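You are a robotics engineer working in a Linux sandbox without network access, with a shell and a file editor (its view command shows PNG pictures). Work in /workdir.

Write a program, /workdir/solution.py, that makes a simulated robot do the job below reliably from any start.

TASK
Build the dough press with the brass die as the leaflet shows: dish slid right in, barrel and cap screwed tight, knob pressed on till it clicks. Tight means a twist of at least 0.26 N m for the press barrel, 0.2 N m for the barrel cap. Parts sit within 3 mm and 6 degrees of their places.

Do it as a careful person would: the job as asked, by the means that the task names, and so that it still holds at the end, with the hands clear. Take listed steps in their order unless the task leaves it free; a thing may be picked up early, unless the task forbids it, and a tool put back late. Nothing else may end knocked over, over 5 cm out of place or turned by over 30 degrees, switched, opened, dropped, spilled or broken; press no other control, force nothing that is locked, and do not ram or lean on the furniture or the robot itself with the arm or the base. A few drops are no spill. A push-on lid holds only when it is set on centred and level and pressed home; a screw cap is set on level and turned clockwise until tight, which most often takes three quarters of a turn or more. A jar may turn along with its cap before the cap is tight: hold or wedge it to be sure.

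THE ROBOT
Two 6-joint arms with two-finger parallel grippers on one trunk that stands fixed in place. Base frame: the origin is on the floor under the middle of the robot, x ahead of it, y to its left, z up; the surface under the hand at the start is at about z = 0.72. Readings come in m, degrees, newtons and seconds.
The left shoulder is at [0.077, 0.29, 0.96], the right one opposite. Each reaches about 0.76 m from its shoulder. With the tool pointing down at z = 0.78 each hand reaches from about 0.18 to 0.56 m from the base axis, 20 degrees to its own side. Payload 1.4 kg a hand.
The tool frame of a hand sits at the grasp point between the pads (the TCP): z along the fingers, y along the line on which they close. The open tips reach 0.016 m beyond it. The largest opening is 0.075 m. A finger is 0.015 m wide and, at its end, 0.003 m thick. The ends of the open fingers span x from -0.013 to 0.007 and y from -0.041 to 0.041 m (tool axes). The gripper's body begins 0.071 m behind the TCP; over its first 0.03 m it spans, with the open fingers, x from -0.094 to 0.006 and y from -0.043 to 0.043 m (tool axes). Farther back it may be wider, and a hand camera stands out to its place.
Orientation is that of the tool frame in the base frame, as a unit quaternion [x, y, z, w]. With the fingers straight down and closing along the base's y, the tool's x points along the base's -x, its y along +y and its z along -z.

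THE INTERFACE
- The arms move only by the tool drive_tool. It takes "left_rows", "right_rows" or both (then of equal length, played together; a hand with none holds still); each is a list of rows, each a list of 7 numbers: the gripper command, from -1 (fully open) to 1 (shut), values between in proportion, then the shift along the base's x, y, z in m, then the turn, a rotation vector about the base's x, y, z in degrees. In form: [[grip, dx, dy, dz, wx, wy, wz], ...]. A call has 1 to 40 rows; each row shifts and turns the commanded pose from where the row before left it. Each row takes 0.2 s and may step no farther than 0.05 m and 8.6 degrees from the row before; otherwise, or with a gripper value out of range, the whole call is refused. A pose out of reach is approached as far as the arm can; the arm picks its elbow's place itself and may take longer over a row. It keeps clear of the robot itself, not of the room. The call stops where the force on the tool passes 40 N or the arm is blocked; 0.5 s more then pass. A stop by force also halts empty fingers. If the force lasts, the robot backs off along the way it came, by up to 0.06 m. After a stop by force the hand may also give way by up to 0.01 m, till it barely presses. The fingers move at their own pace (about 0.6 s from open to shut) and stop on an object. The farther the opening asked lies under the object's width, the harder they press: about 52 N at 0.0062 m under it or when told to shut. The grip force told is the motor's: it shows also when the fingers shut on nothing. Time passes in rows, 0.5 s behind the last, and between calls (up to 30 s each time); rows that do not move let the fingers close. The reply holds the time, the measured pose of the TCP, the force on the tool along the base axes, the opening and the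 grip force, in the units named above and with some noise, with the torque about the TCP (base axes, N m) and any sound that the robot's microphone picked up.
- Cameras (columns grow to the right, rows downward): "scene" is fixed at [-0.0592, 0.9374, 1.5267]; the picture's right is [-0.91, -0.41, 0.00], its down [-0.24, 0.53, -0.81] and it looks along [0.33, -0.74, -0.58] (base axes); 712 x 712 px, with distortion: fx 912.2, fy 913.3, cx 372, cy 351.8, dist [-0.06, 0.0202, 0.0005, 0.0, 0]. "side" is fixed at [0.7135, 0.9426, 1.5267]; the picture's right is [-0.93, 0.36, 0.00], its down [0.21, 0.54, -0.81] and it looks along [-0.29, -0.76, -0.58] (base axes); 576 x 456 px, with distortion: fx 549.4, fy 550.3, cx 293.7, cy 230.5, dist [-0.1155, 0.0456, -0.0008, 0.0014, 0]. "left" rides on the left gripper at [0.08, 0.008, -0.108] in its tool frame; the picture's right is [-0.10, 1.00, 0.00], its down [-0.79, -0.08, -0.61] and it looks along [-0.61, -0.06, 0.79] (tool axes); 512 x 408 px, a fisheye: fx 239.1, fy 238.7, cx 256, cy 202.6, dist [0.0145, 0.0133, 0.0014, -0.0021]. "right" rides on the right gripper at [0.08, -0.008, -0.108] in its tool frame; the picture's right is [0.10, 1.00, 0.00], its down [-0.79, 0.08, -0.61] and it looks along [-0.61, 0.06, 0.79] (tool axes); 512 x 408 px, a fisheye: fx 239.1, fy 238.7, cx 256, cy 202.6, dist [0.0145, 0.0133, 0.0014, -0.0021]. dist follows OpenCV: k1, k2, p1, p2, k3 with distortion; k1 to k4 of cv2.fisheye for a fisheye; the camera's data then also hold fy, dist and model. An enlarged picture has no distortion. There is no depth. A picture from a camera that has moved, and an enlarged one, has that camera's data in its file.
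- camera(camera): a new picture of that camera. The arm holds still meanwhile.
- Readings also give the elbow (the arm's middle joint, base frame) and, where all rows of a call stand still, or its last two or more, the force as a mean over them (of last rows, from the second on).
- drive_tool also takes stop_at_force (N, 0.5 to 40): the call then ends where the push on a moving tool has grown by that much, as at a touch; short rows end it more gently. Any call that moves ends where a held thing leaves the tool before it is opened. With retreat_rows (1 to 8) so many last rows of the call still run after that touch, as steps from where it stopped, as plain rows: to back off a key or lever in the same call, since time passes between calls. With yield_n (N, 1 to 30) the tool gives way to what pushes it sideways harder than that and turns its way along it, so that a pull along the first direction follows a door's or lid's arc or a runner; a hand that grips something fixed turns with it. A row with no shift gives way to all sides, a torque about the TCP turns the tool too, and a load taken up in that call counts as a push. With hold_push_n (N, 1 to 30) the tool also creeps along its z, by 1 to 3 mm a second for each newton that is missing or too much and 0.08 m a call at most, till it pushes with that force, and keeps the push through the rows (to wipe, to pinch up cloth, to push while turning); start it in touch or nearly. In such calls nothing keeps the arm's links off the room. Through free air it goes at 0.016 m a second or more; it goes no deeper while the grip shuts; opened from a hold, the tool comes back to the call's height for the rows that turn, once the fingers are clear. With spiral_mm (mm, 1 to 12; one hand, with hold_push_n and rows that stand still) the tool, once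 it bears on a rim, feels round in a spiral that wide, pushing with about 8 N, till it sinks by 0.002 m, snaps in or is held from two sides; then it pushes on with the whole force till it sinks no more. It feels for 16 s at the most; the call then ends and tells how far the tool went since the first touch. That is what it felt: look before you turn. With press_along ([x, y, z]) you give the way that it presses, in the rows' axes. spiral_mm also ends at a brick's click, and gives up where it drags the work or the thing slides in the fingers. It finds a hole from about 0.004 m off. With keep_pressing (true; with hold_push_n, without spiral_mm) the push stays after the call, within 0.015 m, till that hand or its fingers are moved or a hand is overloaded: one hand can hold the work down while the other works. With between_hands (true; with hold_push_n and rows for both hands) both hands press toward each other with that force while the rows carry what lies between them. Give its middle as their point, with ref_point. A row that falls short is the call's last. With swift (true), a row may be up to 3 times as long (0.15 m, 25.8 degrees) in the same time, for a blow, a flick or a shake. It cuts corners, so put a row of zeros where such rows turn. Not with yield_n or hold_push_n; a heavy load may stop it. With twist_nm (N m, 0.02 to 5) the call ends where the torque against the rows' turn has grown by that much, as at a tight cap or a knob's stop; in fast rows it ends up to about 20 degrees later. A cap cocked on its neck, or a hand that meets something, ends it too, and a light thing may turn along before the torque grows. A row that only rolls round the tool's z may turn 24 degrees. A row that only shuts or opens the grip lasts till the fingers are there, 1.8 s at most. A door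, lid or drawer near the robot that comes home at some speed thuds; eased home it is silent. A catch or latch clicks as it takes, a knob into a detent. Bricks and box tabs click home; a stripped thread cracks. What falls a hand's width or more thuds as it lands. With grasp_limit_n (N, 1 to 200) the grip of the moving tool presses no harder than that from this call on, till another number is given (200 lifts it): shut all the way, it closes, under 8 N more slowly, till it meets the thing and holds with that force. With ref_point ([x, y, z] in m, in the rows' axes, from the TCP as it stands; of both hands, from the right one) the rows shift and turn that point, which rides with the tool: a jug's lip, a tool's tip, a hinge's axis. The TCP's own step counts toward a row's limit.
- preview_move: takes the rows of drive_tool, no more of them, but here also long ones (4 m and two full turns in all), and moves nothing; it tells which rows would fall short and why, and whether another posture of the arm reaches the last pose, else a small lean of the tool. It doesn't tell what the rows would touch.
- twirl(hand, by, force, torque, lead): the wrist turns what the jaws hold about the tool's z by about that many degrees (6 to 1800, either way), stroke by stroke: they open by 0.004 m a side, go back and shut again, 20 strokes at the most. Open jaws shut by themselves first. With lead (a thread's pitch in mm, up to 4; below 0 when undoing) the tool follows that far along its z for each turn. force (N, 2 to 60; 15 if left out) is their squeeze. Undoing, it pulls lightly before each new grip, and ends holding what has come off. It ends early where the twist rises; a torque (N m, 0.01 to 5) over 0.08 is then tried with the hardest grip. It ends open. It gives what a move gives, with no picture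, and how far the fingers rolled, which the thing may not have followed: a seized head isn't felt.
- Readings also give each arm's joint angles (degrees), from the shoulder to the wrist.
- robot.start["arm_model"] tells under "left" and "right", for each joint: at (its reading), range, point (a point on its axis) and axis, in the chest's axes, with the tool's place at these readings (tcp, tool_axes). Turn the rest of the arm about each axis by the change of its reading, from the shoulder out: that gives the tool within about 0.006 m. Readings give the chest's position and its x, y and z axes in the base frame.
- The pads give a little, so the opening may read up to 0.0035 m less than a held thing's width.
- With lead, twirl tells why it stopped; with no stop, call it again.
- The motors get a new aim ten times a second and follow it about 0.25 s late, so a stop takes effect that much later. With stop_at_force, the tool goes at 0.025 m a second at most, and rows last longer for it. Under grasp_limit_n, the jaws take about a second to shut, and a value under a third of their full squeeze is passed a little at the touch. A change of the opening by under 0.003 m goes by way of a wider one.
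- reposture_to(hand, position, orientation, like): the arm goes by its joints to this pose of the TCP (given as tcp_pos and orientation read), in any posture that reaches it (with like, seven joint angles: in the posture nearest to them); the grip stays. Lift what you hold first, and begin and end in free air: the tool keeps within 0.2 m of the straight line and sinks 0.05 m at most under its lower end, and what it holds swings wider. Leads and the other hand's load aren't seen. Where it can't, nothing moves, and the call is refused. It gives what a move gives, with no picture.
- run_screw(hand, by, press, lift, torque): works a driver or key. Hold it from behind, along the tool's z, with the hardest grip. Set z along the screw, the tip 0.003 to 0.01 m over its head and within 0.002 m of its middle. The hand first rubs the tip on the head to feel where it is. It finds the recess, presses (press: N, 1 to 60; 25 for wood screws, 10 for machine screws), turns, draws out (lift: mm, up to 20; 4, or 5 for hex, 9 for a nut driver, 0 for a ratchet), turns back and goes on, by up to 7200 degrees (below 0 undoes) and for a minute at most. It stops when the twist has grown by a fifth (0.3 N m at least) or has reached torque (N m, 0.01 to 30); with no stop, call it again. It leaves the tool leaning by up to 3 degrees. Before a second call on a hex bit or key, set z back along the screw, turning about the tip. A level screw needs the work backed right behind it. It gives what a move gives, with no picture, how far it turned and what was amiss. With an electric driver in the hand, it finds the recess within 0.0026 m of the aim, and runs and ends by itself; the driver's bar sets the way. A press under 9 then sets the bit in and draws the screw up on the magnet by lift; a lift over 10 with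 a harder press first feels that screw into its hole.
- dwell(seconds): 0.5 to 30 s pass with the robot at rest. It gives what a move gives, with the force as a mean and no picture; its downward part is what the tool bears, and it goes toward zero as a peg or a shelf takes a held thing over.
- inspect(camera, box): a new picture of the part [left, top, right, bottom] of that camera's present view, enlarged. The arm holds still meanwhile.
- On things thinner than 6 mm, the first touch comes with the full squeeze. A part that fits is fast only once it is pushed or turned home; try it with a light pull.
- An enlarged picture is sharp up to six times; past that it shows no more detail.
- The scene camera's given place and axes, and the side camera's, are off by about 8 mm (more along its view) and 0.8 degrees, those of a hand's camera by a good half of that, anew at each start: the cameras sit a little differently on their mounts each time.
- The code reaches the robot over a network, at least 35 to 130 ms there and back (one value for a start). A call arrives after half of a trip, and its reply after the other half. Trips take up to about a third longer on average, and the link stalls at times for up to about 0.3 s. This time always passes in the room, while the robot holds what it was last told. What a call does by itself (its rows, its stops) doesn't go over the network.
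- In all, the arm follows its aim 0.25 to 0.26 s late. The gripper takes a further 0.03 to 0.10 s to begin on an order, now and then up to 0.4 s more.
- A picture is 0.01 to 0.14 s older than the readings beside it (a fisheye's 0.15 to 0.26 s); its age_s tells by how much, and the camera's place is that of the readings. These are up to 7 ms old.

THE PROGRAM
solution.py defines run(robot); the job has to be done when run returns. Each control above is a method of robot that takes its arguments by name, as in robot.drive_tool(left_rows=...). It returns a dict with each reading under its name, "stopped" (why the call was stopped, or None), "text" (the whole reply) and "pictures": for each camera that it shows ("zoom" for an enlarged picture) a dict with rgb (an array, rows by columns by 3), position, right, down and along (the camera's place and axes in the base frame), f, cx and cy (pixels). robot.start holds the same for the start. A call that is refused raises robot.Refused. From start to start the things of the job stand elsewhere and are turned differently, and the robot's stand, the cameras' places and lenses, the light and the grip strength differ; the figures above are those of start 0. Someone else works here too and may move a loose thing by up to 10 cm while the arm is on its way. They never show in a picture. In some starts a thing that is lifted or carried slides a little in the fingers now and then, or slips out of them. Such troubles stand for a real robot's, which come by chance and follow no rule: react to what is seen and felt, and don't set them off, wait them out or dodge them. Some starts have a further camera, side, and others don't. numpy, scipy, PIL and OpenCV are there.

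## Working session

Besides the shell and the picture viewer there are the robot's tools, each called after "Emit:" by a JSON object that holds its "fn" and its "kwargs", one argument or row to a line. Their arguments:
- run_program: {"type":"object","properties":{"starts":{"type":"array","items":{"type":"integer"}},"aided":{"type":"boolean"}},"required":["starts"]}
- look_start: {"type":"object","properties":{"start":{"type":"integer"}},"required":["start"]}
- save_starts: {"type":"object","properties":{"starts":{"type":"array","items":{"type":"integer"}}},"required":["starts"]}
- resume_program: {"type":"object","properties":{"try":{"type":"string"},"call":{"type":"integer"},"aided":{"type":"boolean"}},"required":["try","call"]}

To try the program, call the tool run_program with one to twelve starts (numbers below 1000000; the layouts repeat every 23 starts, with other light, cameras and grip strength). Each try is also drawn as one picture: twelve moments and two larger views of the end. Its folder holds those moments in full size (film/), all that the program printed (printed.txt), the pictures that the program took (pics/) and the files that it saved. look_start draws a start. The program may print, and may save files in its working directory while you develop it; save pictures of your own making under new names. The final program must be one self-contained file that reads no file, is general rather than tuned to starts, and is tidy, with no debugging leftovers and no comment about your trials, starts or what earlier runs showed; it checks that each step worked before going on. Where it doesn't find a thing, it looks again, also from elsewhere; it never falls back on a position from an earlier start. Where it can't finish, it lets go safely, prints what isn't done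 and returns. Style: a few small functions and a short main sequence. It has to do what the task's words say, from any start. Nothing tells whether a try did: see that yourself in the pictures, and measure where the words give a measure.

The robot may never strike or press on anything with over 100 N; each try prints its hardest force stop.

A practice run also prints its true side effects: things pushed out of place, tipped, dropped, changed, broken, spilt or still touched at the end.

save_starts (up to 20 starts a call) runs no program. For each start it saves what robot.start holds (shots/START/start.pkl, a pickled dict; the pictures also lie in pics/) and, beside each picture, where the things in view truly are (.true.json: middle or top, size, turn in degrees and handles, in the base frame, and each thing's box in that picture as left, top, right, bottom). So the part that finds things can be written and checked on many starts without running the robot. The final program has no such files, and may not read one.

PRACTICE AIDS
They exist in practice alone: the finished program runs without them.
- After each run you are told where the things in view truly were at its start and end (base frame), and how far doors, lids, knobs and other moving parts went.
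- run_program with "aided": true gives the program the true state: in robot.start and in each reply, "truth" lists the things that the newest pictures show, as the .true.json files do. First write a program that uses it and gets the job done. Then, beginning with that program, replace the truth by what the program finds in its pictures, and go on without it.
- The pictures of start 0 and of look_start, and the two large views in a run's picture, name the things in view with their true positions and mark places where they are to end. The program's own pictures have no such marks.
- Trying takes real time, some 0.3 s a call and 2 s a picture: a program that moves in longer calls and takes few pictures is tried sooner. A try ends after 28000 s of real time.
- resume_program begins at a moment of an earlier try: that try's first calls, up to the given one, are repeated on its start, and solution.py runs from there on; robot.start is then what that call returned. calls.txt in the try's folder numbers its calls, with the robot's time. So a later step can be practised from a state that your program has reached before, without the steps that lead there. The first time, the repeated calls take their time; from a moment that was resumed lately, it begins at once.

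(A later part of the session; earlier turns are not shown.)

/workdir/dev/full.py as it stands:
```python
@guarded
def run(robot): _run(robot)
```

```bash
cd /workdir && wc -l src/*.py dev/dbg.py dev/full.py && cat src/1_geometry.py src/2_*.py
```

```text
  147 src/1_geometry.py
  135 src/2_parts.py
  195 src/3_vision.py
  201 src/4_arm.py
  246 src/5_bench.py
  202 src/6_find.py
  238 src/7_steps.py
  122 dev/dbg.py
    2 dev/full.py
 1488 total
"""Builds the dough press: dish, brass die, gasket, barrel, plunger, cap and knob, in that order.

The arms' readings are a few degrees off, so each arm is first calibrated by looking at the stand
and at its own fingertips. Every part is then measured in the hand camera before it is gripped, while
it is held over its place, and after it has been let go. Poses are 4 x 4 matrices in metres; shapes
are written in millimetres, with z counted from a thing's underside.
"""
from contextlib import suppress
from dataclasses import dataclass
from itertools import islice, product

import cv2
import numpy as np
from numpy.lib.stride_tricks import sliding_window_view
from numpy.linalg import inv, norm
from scipy.ndimage import gaussian_filter1d
from scipy.optimize import least_squares
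from scipy.spatial.transform import Rotation

MM = 0.001
TABLE = 0.72
UP = np.array([0.0, 0.0, 1.0])


class Trouble(Exception):
    """A step did not work."""


# ---------------------------------------------------------------- geometry

def turn(vector):
    return Rotation.from_rotvec(vector).as_matrix()


def spin(degrees):
    return turn(UP * np.radians(degrees))


def frame(position=(0, 0, 0), rotation=np.eye(3)):
    pose = np.eye(4)
    pose[:3, :3], pose[:3, 3] = rotation, position
    return pose


def apply(pose, points):
    return points @ pose[:3, :3].T + pose[:3, 3]


def shifted(pose, shift):
    return frame(pose[:3, 3] + shift, pose[:3, :3])


def nudged(pose, step):
    """The pose shifted by step[:3] and turned about its own origin by step[3:]."""
    return frame(pose[:3, 3] + step[:3], turn(step[3:]) @ pose[:3, :3])


def offset(pose, base):
    """The step that nudges base to pose."""
    return np.r_[pose[:3, 3] - base[:3, 3], Rotation.from_matrix(pose[:3, :3] @ base[:3, :3].T).as_rotvec()]


def swung(pose, point, rotation):
    return frame(point - rotation @ point, rotation) @ pose


def tilt(pose):
    return np.degrees(np.arccos(np.clip(pose[2, 2], -1, 1)))


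def righted(rotation):
    """The nearest rotation whose z points up."""
    return Rotation.align_vectors([UP], [rotation[:, 2]])[0].as_matrix() @ rotation


def heading(vector):
    return np.degrees(np.arctan2(vector[1], vector[0]))


def unit(vector):
    return vector / norm(vector)


def across(vector, way):
    return vector - way * (vector @ way)


def beyond(vector, length):
    """The part of a vector that exceeds the length."""
    return vector * max(1 - length / max(norm(vector), 1e-9), 0)


def ramp(value, low, high):
    return np.clip((value - low) / (high - low), 0, 1)


def tool(yaw, lean):
    """Fingers pointing down, leaned forward towards the heading yaw, closing on a level line."""
    return spin(yaw) @ turn([0, -np.radians(lean), 0]) @ np.diag([-1.0, 1.0, -1.0])


def drawn_back(pose, length):
    """The tool pose moved back, half way between along the fingers and straight up."""
    return shifted(pose, unit(UP - pose[:3, 2]) * length)


def along(path, pace, turning=6):
    """Poses along the path, at most pace metres and turning degrees apart."""
    poses = path[:1]
    for start, goal in zip(path, path[1:]):
        step = offset(goal, start)
        count = int(np.ceil(max(norm(step[:3]) / pace, np.degrees(norm(step[3:])) / turning) - 1e-6))
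        poses += [nudged(start, step * (k + 1) / count) for k in range(count)]
    return poses


def lathe(*profile, size=(0, 0), y=0, count=72):
    """Points on level circles (radius, z); size stretches them into rounded rectangles."""
    angles = (np.arange(count) + 0.5) * 2 * np.pi / count
    ring = np.c_[np.cos(angles), np.sin(angles), np.zeros(count)]
    return np.vstack([ring * r + np.sign(ring) * [*size, 0] + [0, y, z] for r, z in profile]) * MM


def solid(radius, bottom, top, size=(0, 0), x=0, y=0):
    """An upright cylinder, or with size an upright box with rounded corners."""
    return np.array([x, y, (bottom + top) / 2, *size, (top - bottom) / 2, radius]) * MM


def surface(part):
    """Points on a solid's side."""
    x, y, z, *size, half, radius = part / MM
    rings = [lathe((radius, z + k * half), size=size, y=y, count=16) + [x * MM, 0, 0] for k in (-1, 0, 1)]
    return np.vstack([ring + k * (np.roll(ring, 1, 0) - ring) for ring in rings for k in (0, 0.33, 0.67)])


def as_balls(pose, points):
    return np.pad(apply(pose, points), ((0, 0), (0, 1)))


def distance(points, pose, solids):
    """How far each point lies outside the solids, which stand at pose."""
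    solids = np.array(solids)
    out = abs(apply(inv(pose), points)[..., None, :] - solids[:, :3]) - solids[:, 3:6]
    side, end = norm(out[..., :2].clip(0), axis=-1) - solids[:, 6], out[..., 2]
    return (np.hypot(side.clip(0), end.clip(0)) + np.maximum(side, end).clip(None, 0)).min(-1)


# ---------------------------------------------------------------- the things

@dataclass
class Thing:
    solids: list            # its bulk
    edges: list             # (points, colour): outlines that show more of the colour inside than outside
    patches: list = ()      # (points, colour): what it shows from afar
    yaws: range = range(1)  # the turns in which it looks different
    width: float = 0        # between the pads
    tip: float = 0          # height of the fingertips when it is gripped
    squeeze: float = 50
    rim: float = 0          # height over the table at which it meets the press,
    rest: float = 0         # at which it lies loose on it,
    seat: float = 0         # and at which it ends
    play: float = 2.5       # how far over its rest it may be let go
    lying: tuple = ()       # if it can topple: its tilt then, and the point of its axis that shows most

    @property
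    def colour(self):
        return self.patches[0][1]

    @property
    def skin(self):
        return np.vstack([surface(part) for part in self.solids])

    @property
    def top(self):
        return max(part[2] + part[5] for part in self.solids) / MM


def patch(colour, *profile):
    return lathe(*profile, count=16), colour


PLATE, PAN = (46, 66), (24.3, 50)
THINGS = {
    'stand': Thing(
        [solid(14, 0, 12, PLATE, y=-5), solid(3, 12, 20, (0, 52), 41.5, -16), solid(3, 12, 20, (0, 52), -41.5, -16),
         solid(3, 12, 73, (18.5, 8), y=56), solid(3, 62, 73, (18.5, 25), y=25), solid(33.8, 62, 74.5), solid(25, 75, 84)],
        [(lathe((11.5, 0), (14, 2.5), (14, 9.5), (13.3, 11.3), (11.5, 12), size=PLATE, y=-5), 'red'),
         (lathe((3, 10), (3, 72.3), size=(18.5, 8.1), y=56.3), 'red'),
         (lathe((33.1, 62.1), (34.1, 63.1), (34.1, 73.4)), 'red'),
         (lathe((25.15, 75.8), (25.15, 83.9), (24.2, 85)), '-red'), (lathe((24.2, 85)), 'any')],
        [patch('red', (50, 12)), patch('red', (30, 75)), patch('-red', (22, 84)), patch('-red', (112, 12))],
        range(0, 360, 15)),
    'dish': Thing(
        [solid(12.8, 3.5, 16, PAN), solid(9, 0.5, 16, PAN)],
        [(lathe((10.5, 0), (11.6, 0.6), (13.1, 3.5), (12.9, 15.8), (12, 16.6), size=PAN), '-red'),
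         (lathe((12.8, 16), size=PAN), 'light')],
        [patch('grey', (12, 17), (32, 17)), patch('wood', (72, 14)), patch('wood', (80, 14))],
        range(0, 180, 15), width=2.5, tip=10.5, rim=20, rest=12, seat=12, play=4),
    'die': Thing(
        [solid(20, 0, 11)],
        [(lathe((20.05, 1), (20.05, 11), (19.07, 12)), 'brass'), (lathe((19.07, 12)), 'any'), (lathe((11, 12)), 'any')],
        [patch('brass', (15, 12)), patch('-brass', (27, 8)), patch('wood', (33, 4))],
        width=40, tip=5, squeeze=25, rim=85, rest=82, seat=82, play=2),
    'gasket': Thing(
        [solid(25, 0, 4)], [(lathe((25, 0), (25, 4)), 'blue'), (lathe((21.65, 4)), 'any')],
        [patch('blue', (23, 3)), patch('-blue', (13, 3)), patch('-blue', (32, 3))],
        width=50, tip=-0.5, squeeze=20, rim=94, rest=85, seat=85, play=5.5),
    'barrel': Thing(
        [solid(29, 0, 15), solid(23.6, 0, 107.5)],
        [(lathe((29, 15)), 'light'), (lathe((23.65, 19)), '-light'), (lathe((29, 0.3), (29, 15)), 'any'),
         (lathe((23.65, 19), (23.65, 107), (23, 108)), 'any'), (lathe((21.7, 108)), '-light'), (lathe((23, 108)), 'any')],
        [patch('grey', (26, 17)), patch('grey', (10, 108), (21, 108)), patch('wood', (35, 0)), patch('wood', (44, 0))],
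        width=47.3, tip=45, rim=94, rest=82, seat=76, lying=(93, 50)),
    'plunger': Thing(
        [solid(19.8, 0, 13), solid(6, 0, 125), solid(4, 0, 135)],
        [(lathe((19.3, 0), (19.95, 0.5), (19.95, 12.2), (18.65, 14.2)), 'grey'), (lathe((18.65, 14.2)), 'any'),
         (lathe((6, 14), (6, 125)), 'any'), (lathe((4, 125), (4, 134), (3, 135)), 'any')],
        [patch('grey', (15, 12)), patch('-dark', (15, 12)), patch('wood', (28, 6)), patch('wood', (36, 6))],
        width=12, tip=98, rim=184, rest=94, seat=94, play=5, lying=(97, 10)),
    'cap': Thing(
        [solid(27.5, 0, 15), solid(22, 0, 16.4)],
        [(lathe((27.68, 0), (27.6, 15.15), (27.3, 15.35), (22, 16.7)), 'red'), (lathe((27.6, 15.15)), 'any'),
         (lathe((6.72, 16.9)), 'any')],
        [patch('red', (13, 17), (23, 15)), patch('wood', (36, 8))],
        width=55, tip=3, rim=229, rest=180, seat=173.5),
    'knob': Thing(
        [solid(19.5, 0, 19), solid(14, 0, 22.5)],
        [(lathe((19.5, 19.1)), 'any'), (lathe((17, 0.8), (19.9, 4), (20.9, 11.5), (19.5, 19.1), (12.1, 24)), 'dark')],
        [patch('dark', (8, 22), (16, 16)), patch('wood', (30, 12)), patch('wood', (38, 10))],
        width=42, tip=2.5, rim=229, rest=219, seat=219, play=4),
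    'noodle die': Thing(
        [solid(20, 0, 11)], [(lathe((20, 1), (20, 11), (19, 12)), 'dark'), (lathe((19, 12)), 'grey')],
        [patch('dark', (7, 12), (16, 12)), patch('wood', (28, 8)), patch('wood', (36, 6))]),
    'rest': Thing([solid(1, 0, 12, (16, 30))], []),
}
PARTS = ('dish', 'die', 'gasket', 'barrel', 'plunger', 'cap', 'knob')
SCREWED = ('barrel', 'cap')
RAILED = -17.5 * MM     # where the dish's middle ends, along the stand
ROBOT = [solid(1, 0, 890, (300, 455), x=-155), solid(55, 890, 1200, x=60, y=300), solid(55, 890, 1200, x=60, y=-300)]
PAD = np.array([6.3, 0, 16]) * MM   # the pads' lowest corner in the tool frame


def fingertips(opening):
    tip = np.array([[-4.65, 0, 16], [6.3, 0, 16], [6.3, 2.35, 17.2], [6.3, 3.05, 16.5],
                    [-22.9, 0, -6], [6.35, 0, -6], [6.35, 7, -6]]) * MM
    return Thing([], [((tip + [0, opening / 2, 0]) * [1, side, 1], 'dark') for side in (-1, 1)])


def hand_balls(opening):
    """The gripper and its camera as balls (x, y, z, radius) in the tool frame."""
    balls = [(x, side * (opening / MM / 2 + radius), z, radius)
             for z, back, radius in ((14.5, -5, 1.5), (10, -9, 2), (4, -14, 2.7), (-6, -23, 3.5), (-18, -33, 6),
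                                     (-32, -43, 8), (-47, -56, 10), (-64, -94, 12))
             for x in np.linspace(back + radius, 6.3 - radius, 4) for side in (-1, 1)]
    balls += [(x, y, -88, 18) for x in (-76, -44, -12) for y in (-28, 0, 28)]
    balls += [(-43, 0, z, 38) for z in (-125, -165, -205)]
    balls += [(87, 0, -117, 26), (52, 0, -130, 12), (20, 0, -140, 12)]
    return np.array(balls) * MM


def hand_hulls(opening):
    """The corners of each finger and of the gripper's body, which hide things from the camera."""
    finger = np.array([(x, y, z) for z, back, thick in ((17.5, -5, 3), (-6, -23, 7), (-64, -94, 30))
                       for x in (back, 6.5) for y in (0, thick)]) * MM + [0, opening / 2, 0]
    return finger, finger * [1, -1, 1], np.array(list(product((-94, 8), (-62, 62), (-66, -100)))) * MM


def toppled(name):
    """The poses in which a part may lie on its side over the origin."""
    if not THINGS[name].lying:
        return []
    angle, middle = THINGS[name].lying
    pose = frame(rotation=turn([0, np.radians(angle), 0])) @ frame(-UP * middle * MM)
    pose[2, 3] -= apply(pose, THINGS[name].skin)[:, 2].min()
    return [frame(rotation=spin(yaw)) @ pose for yaw in range(0, 360, 15)]


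def seat(name):
    """Where a part ends, in the stand's frame."""
    return np.array([0, RAILED * (name == 'dish'), THINGS[name].seat * MM])
```

```bash
cd /workdir && cat src/3_*.py src/4_*.py
```

```text
# ---------------------------------------------------------------- seeing

BLUR = 0.18 * MM    # how exactly the shapes are known
SCATTER = np.random.default_rng(0).normal(size=(360, 6))


def doubt(level, upward, degrees, yaw=None):
    """How far a guessed pose may be off, from millimetres and degrees: each column is one likely step."""
    return np.diag([level * MM, level * MM, upward * MM, *np.radians([degrees, degrees, yaw or degrees])])


def wood_colour(rgb):
    pixels = rgb.reshape(-1, 3).astype(np.float32)
    warm, yellow = -np.diff(np.log(pixels + 4)).T
    return np.median(pixels[(warm > 0.05) & (warm < 0.45) & (yellow > 0.28) & (yellow < 0.9) & (pixels[:, 0] > 70)], 0)


def sample(image, pixels):
    return cv2.remap(image, pixels.astype(np.float32), None, cv2.INTER_LINEAR,
                     borderMode=cv2.BORDER_CONSTANT, borderValue=(np.nan,) * 3)


def project(lens, rays):
    """Pixels of points given in the camera's frame."""
    if lens.get('model') == 'fisheye':
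        radius = np.hypot(rays[..., 0], rays[..., 1]) + 1e-9
        angle = np.arctan2(radius, rays[..., 2])
        gain = angle * np.polyval([*lens['dist'][::-1], 1], angle ** 2) / radius
    else:
        gain = 1 / np.maximum(rays[..., 2], 1e-3)
    return rays[..., :2] * gain[..., None] * [lens['f'], lens.get('fy', lens['f'])] + [lens['cx'], lens['cy']]


def camera_pose(picture):
    axes = np.c_[picture['right'], picture['down'], picture['along']]
    return frame(picture['position'], Rotation.from_matrix(axes).as_matrix())


class View:
    """A picture, its camera's pose, and maps of the parts' colours judged against the table's wood."""

    def __init__(self, picture, pose, wood):
        self.lens, self.pose = picture, pose
        self.rgb = picture['rgb'].astype(np.float32)
        self.clear = np.ones(self.rgb.shape[:2], np.float32)
        self.screens = []   # (pose, solids) that may stand in front of what is fitted
        self.edges = {}
        smooth = np.log(cv2.GaussianBlur(self.rgb, (0, 0), 0.7) + 4)
        red, green, blue = np.moveaxis(smooth - np.log(wood + 4), -1, 0)
        warm, yellow, light = red - green, green - blue, smooth.max(2) - np.log(wood[0])
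        self.maps = {
            'red': ramp(warm, 0.2, 0.45) * ramp(yellow, 0.35, 0.1),
            'grey': ramp(yellow, -0.12, -0.35) * ramp(warm, 0.1, -0.08),
            'blue': ramp(warm + yellow, -1.0, -1.4),
            'brass': ramp(yellow - warm, 0.12, 0.4),
            'dark': ramp(light, -0.55, -1.0),
            'wood': ramp(abs(warm), 0.25, 0.12) * ramp(abs(yellow), 0.3, 0.15) * ramp(light, -1.2, -0.7),
            'light': blue,
            'any': np.zeros_like(light),
        }

    def colour(self, name):
        return 1 - self.maps[name[1:]] if name[0] == '-' else self.maps[name]

    def project(self, points):
        return project(self.lens, (points - self.pose[:3, 3]) @ self.pose[:3, :3])

    def scale(self, point):
        """Pixels to the metre at the point."""
        return self.lens['f'] / max((point - self.pose[:3, 3]) @ self.pose[:3, 2], 0.05)

    def cover(self, points):
        """Leaves out what lies behind the hull of these points."""
        hull = cv2.convexHull(self.project(points).clip(-3000, 3000).astype(np.int32))
        cv2.fillConvexPoly(self.clear, hull, 0)

    def shows(self, groups, colour):
        """How much of the colour each group of points shows; hidden points count little."""
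        image = np.pad(np.where(self.clear > 0, self.colour(colour), 0.25), 1, constant_values=0.25)
        pixels = (self.project(groups) + 1.5).astype(int).clip(0, np.array(image.shape[::-1]) - 1)
        return image[pixels[..., 1], pixels[..., 0]].mean(-1)

    def sees(self, points, screens):
        """Which of the points are in the picture and not hidden."""
        seen = sample(self.clear, self.project(points)[None])[0] > 0.5
        steps = np.linspace(0.1, 0.8, 24)[:, None, None] ** 2
        for screen in screens:
            seen[seen] = distance(points[seen] * (1 - steps) + self.pose[:3, 3] * steps, *screen).min(0) > -0.4 * MM
        return seen

    def has_colour(self, thing, pose):
        points = apply(pose, thing.skin * [0.93, 0.93, 1])
        points = points[self.sees(points, self.screens)]
        return len(points) > 0 and self.shows(points, thing.colour) > 0.25

    def outline(self, points, pose, solids, spacing=4):
        """What is visible of the points' outline: spots on it, their pixels, and the outward normals."""
        pixels = self.project(apply(pose, points))
        hull = cv2.convexHull(pixels.astype(np.float32), returnPoints=False)[:, 0]
        hull = np.r_[hull, hull[0]]
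        sides = np.diff(pixels[hull], axis=0)
        lengths = norm(sides, axis=1)
        run = np.r_[0, np.cumsum(lengths)]
        marks = np.arange(0, run[-1], max(spacing, run[-1] / 300))
        side = np.searchsorted(run, marks, side='right') - 1
        share = ((marks - run[side]) / lengths[side])[:, None]
        spots = points[hull[side]] * (1 - share) + points[hull[side + 1]] * share
        pixels, normals = self.project(apply(pose, spots)), sides[side, ::-1] * [1, -1] / lengths[side, None]
        seen = self.sees(apply(pose, spots), [(pose, solids), *self.screens] if solids else ())
        return spots[seen], pixels[seen], normals[seen]

    def find_edges(self, colour, pixels, normals, reach):
        """The best edge of the colour within reach along each normal, and how distinct it is."""
        steps = np.arange(-reach - 4, reach + 4.1, 0.5)
        line = pixels[:, None] + steps[:, None] * normals[:, None]
        slope = np.nan_to_num(norm(gaussian_filter1d(sample(self.rgb, line), 1.5, axis=1, order=1), axis=2))
        score = slope / (slope + 8) * (1 - 0.5 * (steps / reach) ** 2) * (abs(steps) <= reach)
        fall = -gaussian_filter1d(sample(self.colour(colour), line), 3, axis=1, order=1, truncate=2.6)
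        score *= np.nan_to_num(7.5 * fall).clip(0.5, 1)
        rows, best = np.arange(len(score)), score.argmax(1).clip(4, len(steps) - 5)
        strength = score[rows, best]
        best += slope[rows[:, None], best[:, None] + np.arange(-3, 4)].argmax(1) - 3
        before, peak, after = (slope[rows, best + k] for k in (-1, 0, 1))
        fine = np.clip((before - after) / np.minimum(before - 2 * peak + after, -1e-9), -2, 2) / 4
        return pixels + (steps[best] + fine)[:, None] * normals, strength

    def outlines(self, thing, pose, spacing=4):
        outlines = [(colour, *self.outline(points, pose, thing.solids, spacing)) for points, colour in thing.edges]
        return [outline for outline in outlines if len(outline[1])]

    def edge_maps(self, cell):
        """For eight directions, how much each cell of the picture stands out as an edge."""
        if cell not in self.edges:
            down, right = np.gradient(cv2.GaussianBlur(self.rgb, (0, 0), 0.9), axis=(0, 1))
            maps = []
            for angle in np.arange(8, dtype=np.float32) * np.pi / 8:
                cos, sin = np.cos(angle), np.sin(angle)
                slope = (norm(right * cos + down * sin, axis=2) - 1.5 * norm(down * cos - right * sin, axis=2)).clip(0)
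                edge = cv2.dilate(slope / (slope + 4), np.ones((cell | 1,) * 2))[::cell, ::cell]
                maps.append(np.pad(cv2.GaussianBlur(edge, (0, 0), 0.6) - cv2.GaussianBlur(edge, (0, 0), 3), 40))
            self.edges[cell] = np.array(maps)
        return self.edges[cell]

    def hunches(self, thing, guess, doubt, count):
        """Trial poses round the guess, each shifted across the picture to where it meets most edges."""
        outlines = self.outlines(thing, guess, 8)
        if not outlines:
            return
        spots, normals = (np.vstack([outline[k] for outline in outlines]) for k in (1, 3))
        directions = np.round(np.arctan2(normals[:, 1], normals[:, 0]) * 8 / np.pi).astype(int) % 8
        scale = self.scale(apply(guess, spots.mean(0)))
        cell = int(np.clip(norm(doubt[:3], axis=1).max() * scale / 6, 2, 5))
        windows = sliding_window_view(self.edge_maps(cell), (41, 41), axis=(1, 2))
        shifts = np.array(list(product(range(-20, 21), repeat=2))) @ self.pose[:3, 1::-1].T * cell / scale
        strains = shifts @ inv(doubt)[:, :3].T
        for trial in SCATTER[:count]:
            pose = nudged(guess, doubt @ trial)
            x, y = (self.project(apply(pose, spots)) / cell + 20.5).astype(int).T
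            scores = windows[directions, y.clip(0, windows.shape[1] - 1), x.clip(0, windows.shape[2] - 1)].mean(0).ravel()
            scores -= 0.001 * ((trial + strains) ** 2).sum(1)
            yield scores.max(), shifted(pose, shifts[scores.argmax()]), guess

    def refine(self, thing, pose, guess, doubt):
        """Draws the outlines on to the nearest edges; returns a score, the pose and the share of them on an edge."""
        prior, blur = inv(doubt @ doubt.T), max(BLUR * self.scale(guess[:3, 3]), 1)
        for band in np.array([7, 5, 3, 3]) * blur:
            found = [(spots, normals, *self.find_edges(colour, pixels, normals, band))
                     for colour, spots, pixels, normals in self.outlines(thing, pose)]
            if not found:
                return -1, guess, 0
            spots, normals, marks, strength = map(np.concatenate, zip(*found))
            trust, scale = np.where(strength > 0.06, np.minimum(strength / 0.25, 1), 0), max(band / 8, 0.4)

            def misses(trial):
                return ((self.project(apply(trial, spots)) - marks) * normals).sum(1)

            for slack in (3, 1, 1, 1):
                miss = misses(pose)
                slopes = np.array([misses(nudged(pose, 1e-5 * axis)) - miss for axis in np.eye(6)]) / 1e-5
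                weighted = slopes * trust / (1 + (miss / scale / slack) ** 2) / (4 * scale) ** 2
                pose = nudged(pose, -np.linalg.solve(weighted @ slopes.T + prior,
                                                     weighted @ miss + prior @ offset(pose, guess)))
        share = np.sum((abs(misses(pose)) < blur) * ramp(trust, 0, 0.45)) / max(len(spots), 60)
        share *= not thing.patches or self.has_colour(thing, pose)
        return share - 0.004 * offset(pose, guess) @ prior @ offset(pose, guess), pose, share

    def fit(self, thing, doubt, *guesses):
        """The pose near one of the guesses that suits the picture best, and the share of its outlines that is seen."""
        count = max(len(SCATTER) // len(guesses), 50)
        hunches = [hunch for guess in guesses for hunch in self.hunches(thing, guess, doubt, count)]
        best = sorted(hunches, key=lambda hunch: -hunch[0])[:6]
        starts = [(guesses[0], guesses[0])] + [(pose, guess) for _, pose, guess in best]
        return max((self.refine(thing, *start, doubt) for start in starts), key=lambda fit: fit[0])[1:]


# ---------------------------------------------------------------- the arms

OPEN = 0.075
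STILL = np.zeros(6)
STEP = 4    # millimetres at a time, when feeling the way
# An arm's errors: six joint offsets, the camera's shift and turn on its mount, the shoulder's sag.
USUAL_ERRORS = np.r_[np.zeros(12), 0.045]
ERROR_SPREAD = np.r_[0.02, [0.04] * 5, 0.003, 0.003, 0.006, [0.007] * 3, 0.04]


class Arm:
    """One arm. Its poses are true ones; the readings' errors are dealt with in here."""

    def __init__(self, robot, side):
        self.robot, self.side, self.state = robot, side, robot.start
        self.base = np.array([0.06, 0.3 if side == 'left' else -0.3, 0.96])
        self.errors, self.calibrated = USUAL_ERRORS, False
        self.lens = robot.start['pictures'][side]
        self.mount = inv(self.read()) @ camera_pose(self.lens)
        self.wood = wood_colour(self.lens['rgb'])
        self.opening = OPEN
        self.load, self.hold = None, None   # the held thing's name, and its pose in the tool frame
        self.strain = np.zeros(3)           # what the hand has fallen short of its commands by
        self.heard = ''                     # the sounds since it last gripped
        self.way_out = []                   # the poses that would take it back out of the press

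    def sense(self, name):
        return np.array(self.state[f'{self.side}_{name}'])

    def read(self):
        return frame(self.sense('tcp_pos'), Rotation.from_quat(self.sense('orientation')).as_matrix())

    def posture(self, read):
        """The joints' places and axes for a tool reading, and the slack (in m) to the arm's limits."""
        x, y, z, point = read[:3].T
        wrist = point - 0.1666 * z - 0.0435 * x
        out = unit((wrist - self.base) * [1, 1, 0])
        level = np.array([-out[1], out[0], 0])
        link = unit(z - (z @ level) * level)
        hinge = np.cross(level, link)
        shoulder, forearm_end = self.base + 0.02 * out, wrist - 0.074 * link
        span = forearm_end - shoulder
        stretch = norm(span)
        bend = np.arccos(np.clip((stretch ** 2 + 0.264 ** 2 - 0.2522 ** 2) / (0.528 * stretch), -1, 1))
        rise = np.arctan2(span @ out, span[2]) - bend
        elbow = shoulder + 0.264 * (np.sin(rise) * out + np.cos(rise) * UP)
        forearm = np.arctan2((forearm_end - elbow) @ out, (forearm_end - elbow)[2])
        pitch = np.degrees(np.pi - np.arctan2(link @ out, -link[2]) - forearm) - 13.8
        roll = np.degrees(np.arctan2(y @ hinge, x @ hinge))
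        slack = min(0.512 - stretch, stretch - 0.14, 2 * MM * min(86 - abs(pitch), 114 - abs(roll)))
        return [self.base, shoulder, elbow, forearm_end, wrist, wrist], [UP, level, level, level, hinge, z], slack

    def actual(self, read, errors):
        points, axes, _ = self.posture(read)
        angles = errors[:6].copy()
        angles[1] += errors[12] * (norm((points[4] - self.base)[:2]) - 0.4)
        for point, axis, angle in reversed(list(zip(points, axes, angles))):
            read = swung(read, point, turn(axis * angle))
        return read

    def reading(self, pose, rounds=4):
        """What the arm reads when the tool truly is at the pose."""
        read = pose
        for _ in range(rounds):
            read = nudged(read, offset(pose, self.actual(read, self.errors)))
        return read

    def pose(self):
        return self.actual(self.read(), self.errors)

    def held(self):
        return self.pose() @ self.hold

    def slack(self, pose):
        return self.posture(self.reading(pose, 1))[2]

    def eye(self, errors):
        return self.mount @ frame(errors[6:9], turn(errors[9:12]))

    def bearing(self, pose):
        return heading(pose[:3, 3] - self.base)

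    def yaw(self, pose):
        """The heading in which the hand faces, within half a turn of its bearing from the shoulder."""
        return self.bearing(pose) + heading(spin(-self.bearing(pose)) @ -pose[:3, 0])

    def balls(self):
        """The hand and what it holds, also where that would hang had it slid down."""
        if not self.load:
            return hand_balls(self.opening)
        thing, points = THINGS[self.load], THINGS[self.load].skin
        slid = points[points[:, 2] < 3 * MM] - UP * (thing.top - thing.tip) * MM
        return np.vstack([hand_balls(self.opening), as_balls(self.hold, np.vstack([points, slid]))])

    def sliding(self, scale):
        """The doubt about the held part's pose: it may slide down and swing between the pads, but little else."""
        axes, lever = self.pose()[:3, :3].T, self.held()[:3, 3] - self.pose()[:3, 3]
        shifts = np.array([1.5 * np.cross(axes[1], UP), 0.7 * axes[1], 4 * scale * UP]) * MM
        turns = axes * np.radians(np.c_[[1, 4 * scale, 1]])
        return np.block([[shifts, 0 * shifts], [np.cross(turns, lever), turns]]).T

    def call(self, control, **arguments):
        try:
            return getattr(self.robot, control)(**arguments)
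        except self.robot.Refused as refusal:
            raise Trouble(f'{control} was refused ({refusal})') from refusal

    def drive(self, steps, **options):
        """Plays steps (shift, turn) of the readings; tells why it stopped, if it did."""
        grip = 1 if self.load else 1 - 2 * self.opening / OPEN
        rows = [[float(value) for value in (grip, *step[:3], *np.degrees(step[3:]))] for step in steps]
        for first in range(0, len(rows), 40):
            self.state = self.call('drive_tool', **{f'{self.side}_rows': rows[first:first + 40]}, **options)
            self.heard += self.state['text'].partition('heard')[2]
            if self.state['stopped']:
                break
        return self.state['stopped']

    def follow(self, poses, **options):
        """Plays the steps from each of the poses to the next."""
        aims = [self.reading(pose) for pose in poses]
        stopped = self.drive([offset(aim, last) for last, aim in zip(aims, aims[1:])] + [STILL] * 2, **options)
        self.strain = (self.strain + poses[-1][:3, 3] - self.pose()[:3, 3]) * (not stopped)
        return stopped

    def move(self, *path, pace=0.008):
        return self.follow(along([self.pose(), *path], pace))

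    def shift(self, shift):
        return self.move(shifted(self.pose(), shift))

    def settle(self, goal, within=0.7, tries=7):
        """Takes up what the soft joints fall short by, without forcing; with a load, it is the load's place that counts."""
        hold, loose = self.hold if self.load else frame(), self.strain
        for _ in range(tries):
            miss = offset(goal @ hold, self.pose() @ hold)
            miss[3:] *= np.degrees(norm(miss[3:])) > 1.2
            if norm(miss[:3]) < within * MM and not miss[3:].any():
                return
            step = 0.7 * miss
            step[:3] -= beyond(self.strain - loose + step[:3], 0.016)
            self.move(nudged(self.pose() @ hold, step) @ inv(hold))
        if norm(self.strain - loose) > 0.012:
            self.shift(-beyond(self.strain - loose, 0.005))

    def feel(self, end, way=-UP, firmness=3):
        """Takes the held part along a line in short steps, till so many of them get it no farther or it snaps home.
        Then eases off, and tells how many millimetres the part is short of the line's end."""
        short, loose = [], self.strain
        while len(short) <= firmness or short[-1 - firmness] - short[-1] > firmness / 2 and short[-1] > -10:
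            aside = 0.7 * beyond(across(end - self.held()[:3, 3], way), 0.2 * MM)
            aside -= beyond(across(self.strain - loose, way) + aside, 0.01)
            if self.shift(STEP * MM * way + aside):
                raise Trouble(f'the {self.side} hand has met something')
            short.append((end - self.held()[:3, 3]) @ way / MM)
            if 'snap' in self.heard or (self.strain - loose) @ way > (firmness + 2.5) * STEP * MM:
                break
        self.shift(-beyond(self.strain - loose, 0.004))
        self.check_grip()
        return short[-1]

    def spread(self, opening):
        self.opening, self.load = min(opening, OPEN), None
        self.drive([STILL] * 2)

    def grip(self, name, hold):
        self.load, self.hold, self.way_out, self.heard = name, hold, [], ''
        self.drive([STILL] * 3, grasp_limit_n=THINGS[name].squeeze)
        self.opening = float(self.sense('finger_gap'))
        self.check_grip()

    def check_grip(self):
        name, gap = self.load, self.sense('finger_gap') / MM
        if not max(THINGS[name].width - 4, 1.2) < gap < THINGS[name].width + 1.5:
            self.let_go()
            raise Trouble(f'the {name} is not between the fingers')

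    def let_go(self):
        """Opens the fingers and draws them back till they are over the part."""
        thing = THINGS[self.load]
        self.spread(max(self.sense('finger_gap'), thing.width * MM) + 0.014)
        self.move(drawn_back(self.pose(), max(thing.top - thing.tip + 30, 50) * MM))

    def look(self, points=None, margin=0.015, fingers=False):
        """The whole picture, or an enlarged one of the given points; the hand itself is left out."""
        pose = self.pose() @ self.eye(self.errors)
        if points is None:
            picture = self.call('camera', camera=self.side)['pictures'][self.side]
        else:
            rays = apply(inv(pose), points)
            pixels, size = project(self.lens, rays), np.array(self.lens['rgb'].shape[1::-1])
            half = np.ptp(pixels, axis=0).max() / 2 + margin * self.lens['f'] / norm(rays, axis=1).min()
            half = np.clip(half, 42, size[1] / 2)
            middle = np.clip((pixels.min(0) + pixels.max(0)) / 2, half, size - half)
            box = [int(value) for value in (*(middle - half), *(middle + half))]
            picture = self.call('inspect', camera=self.side, box=box)['pictures']['zoom']
        view = View(picture, pose, self.wood)
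        for hull in () if fingers else hand_hulls(float(self.sense('finger_gap'))):
            view.cover(apply(self.pose(), hull))
        return view
```

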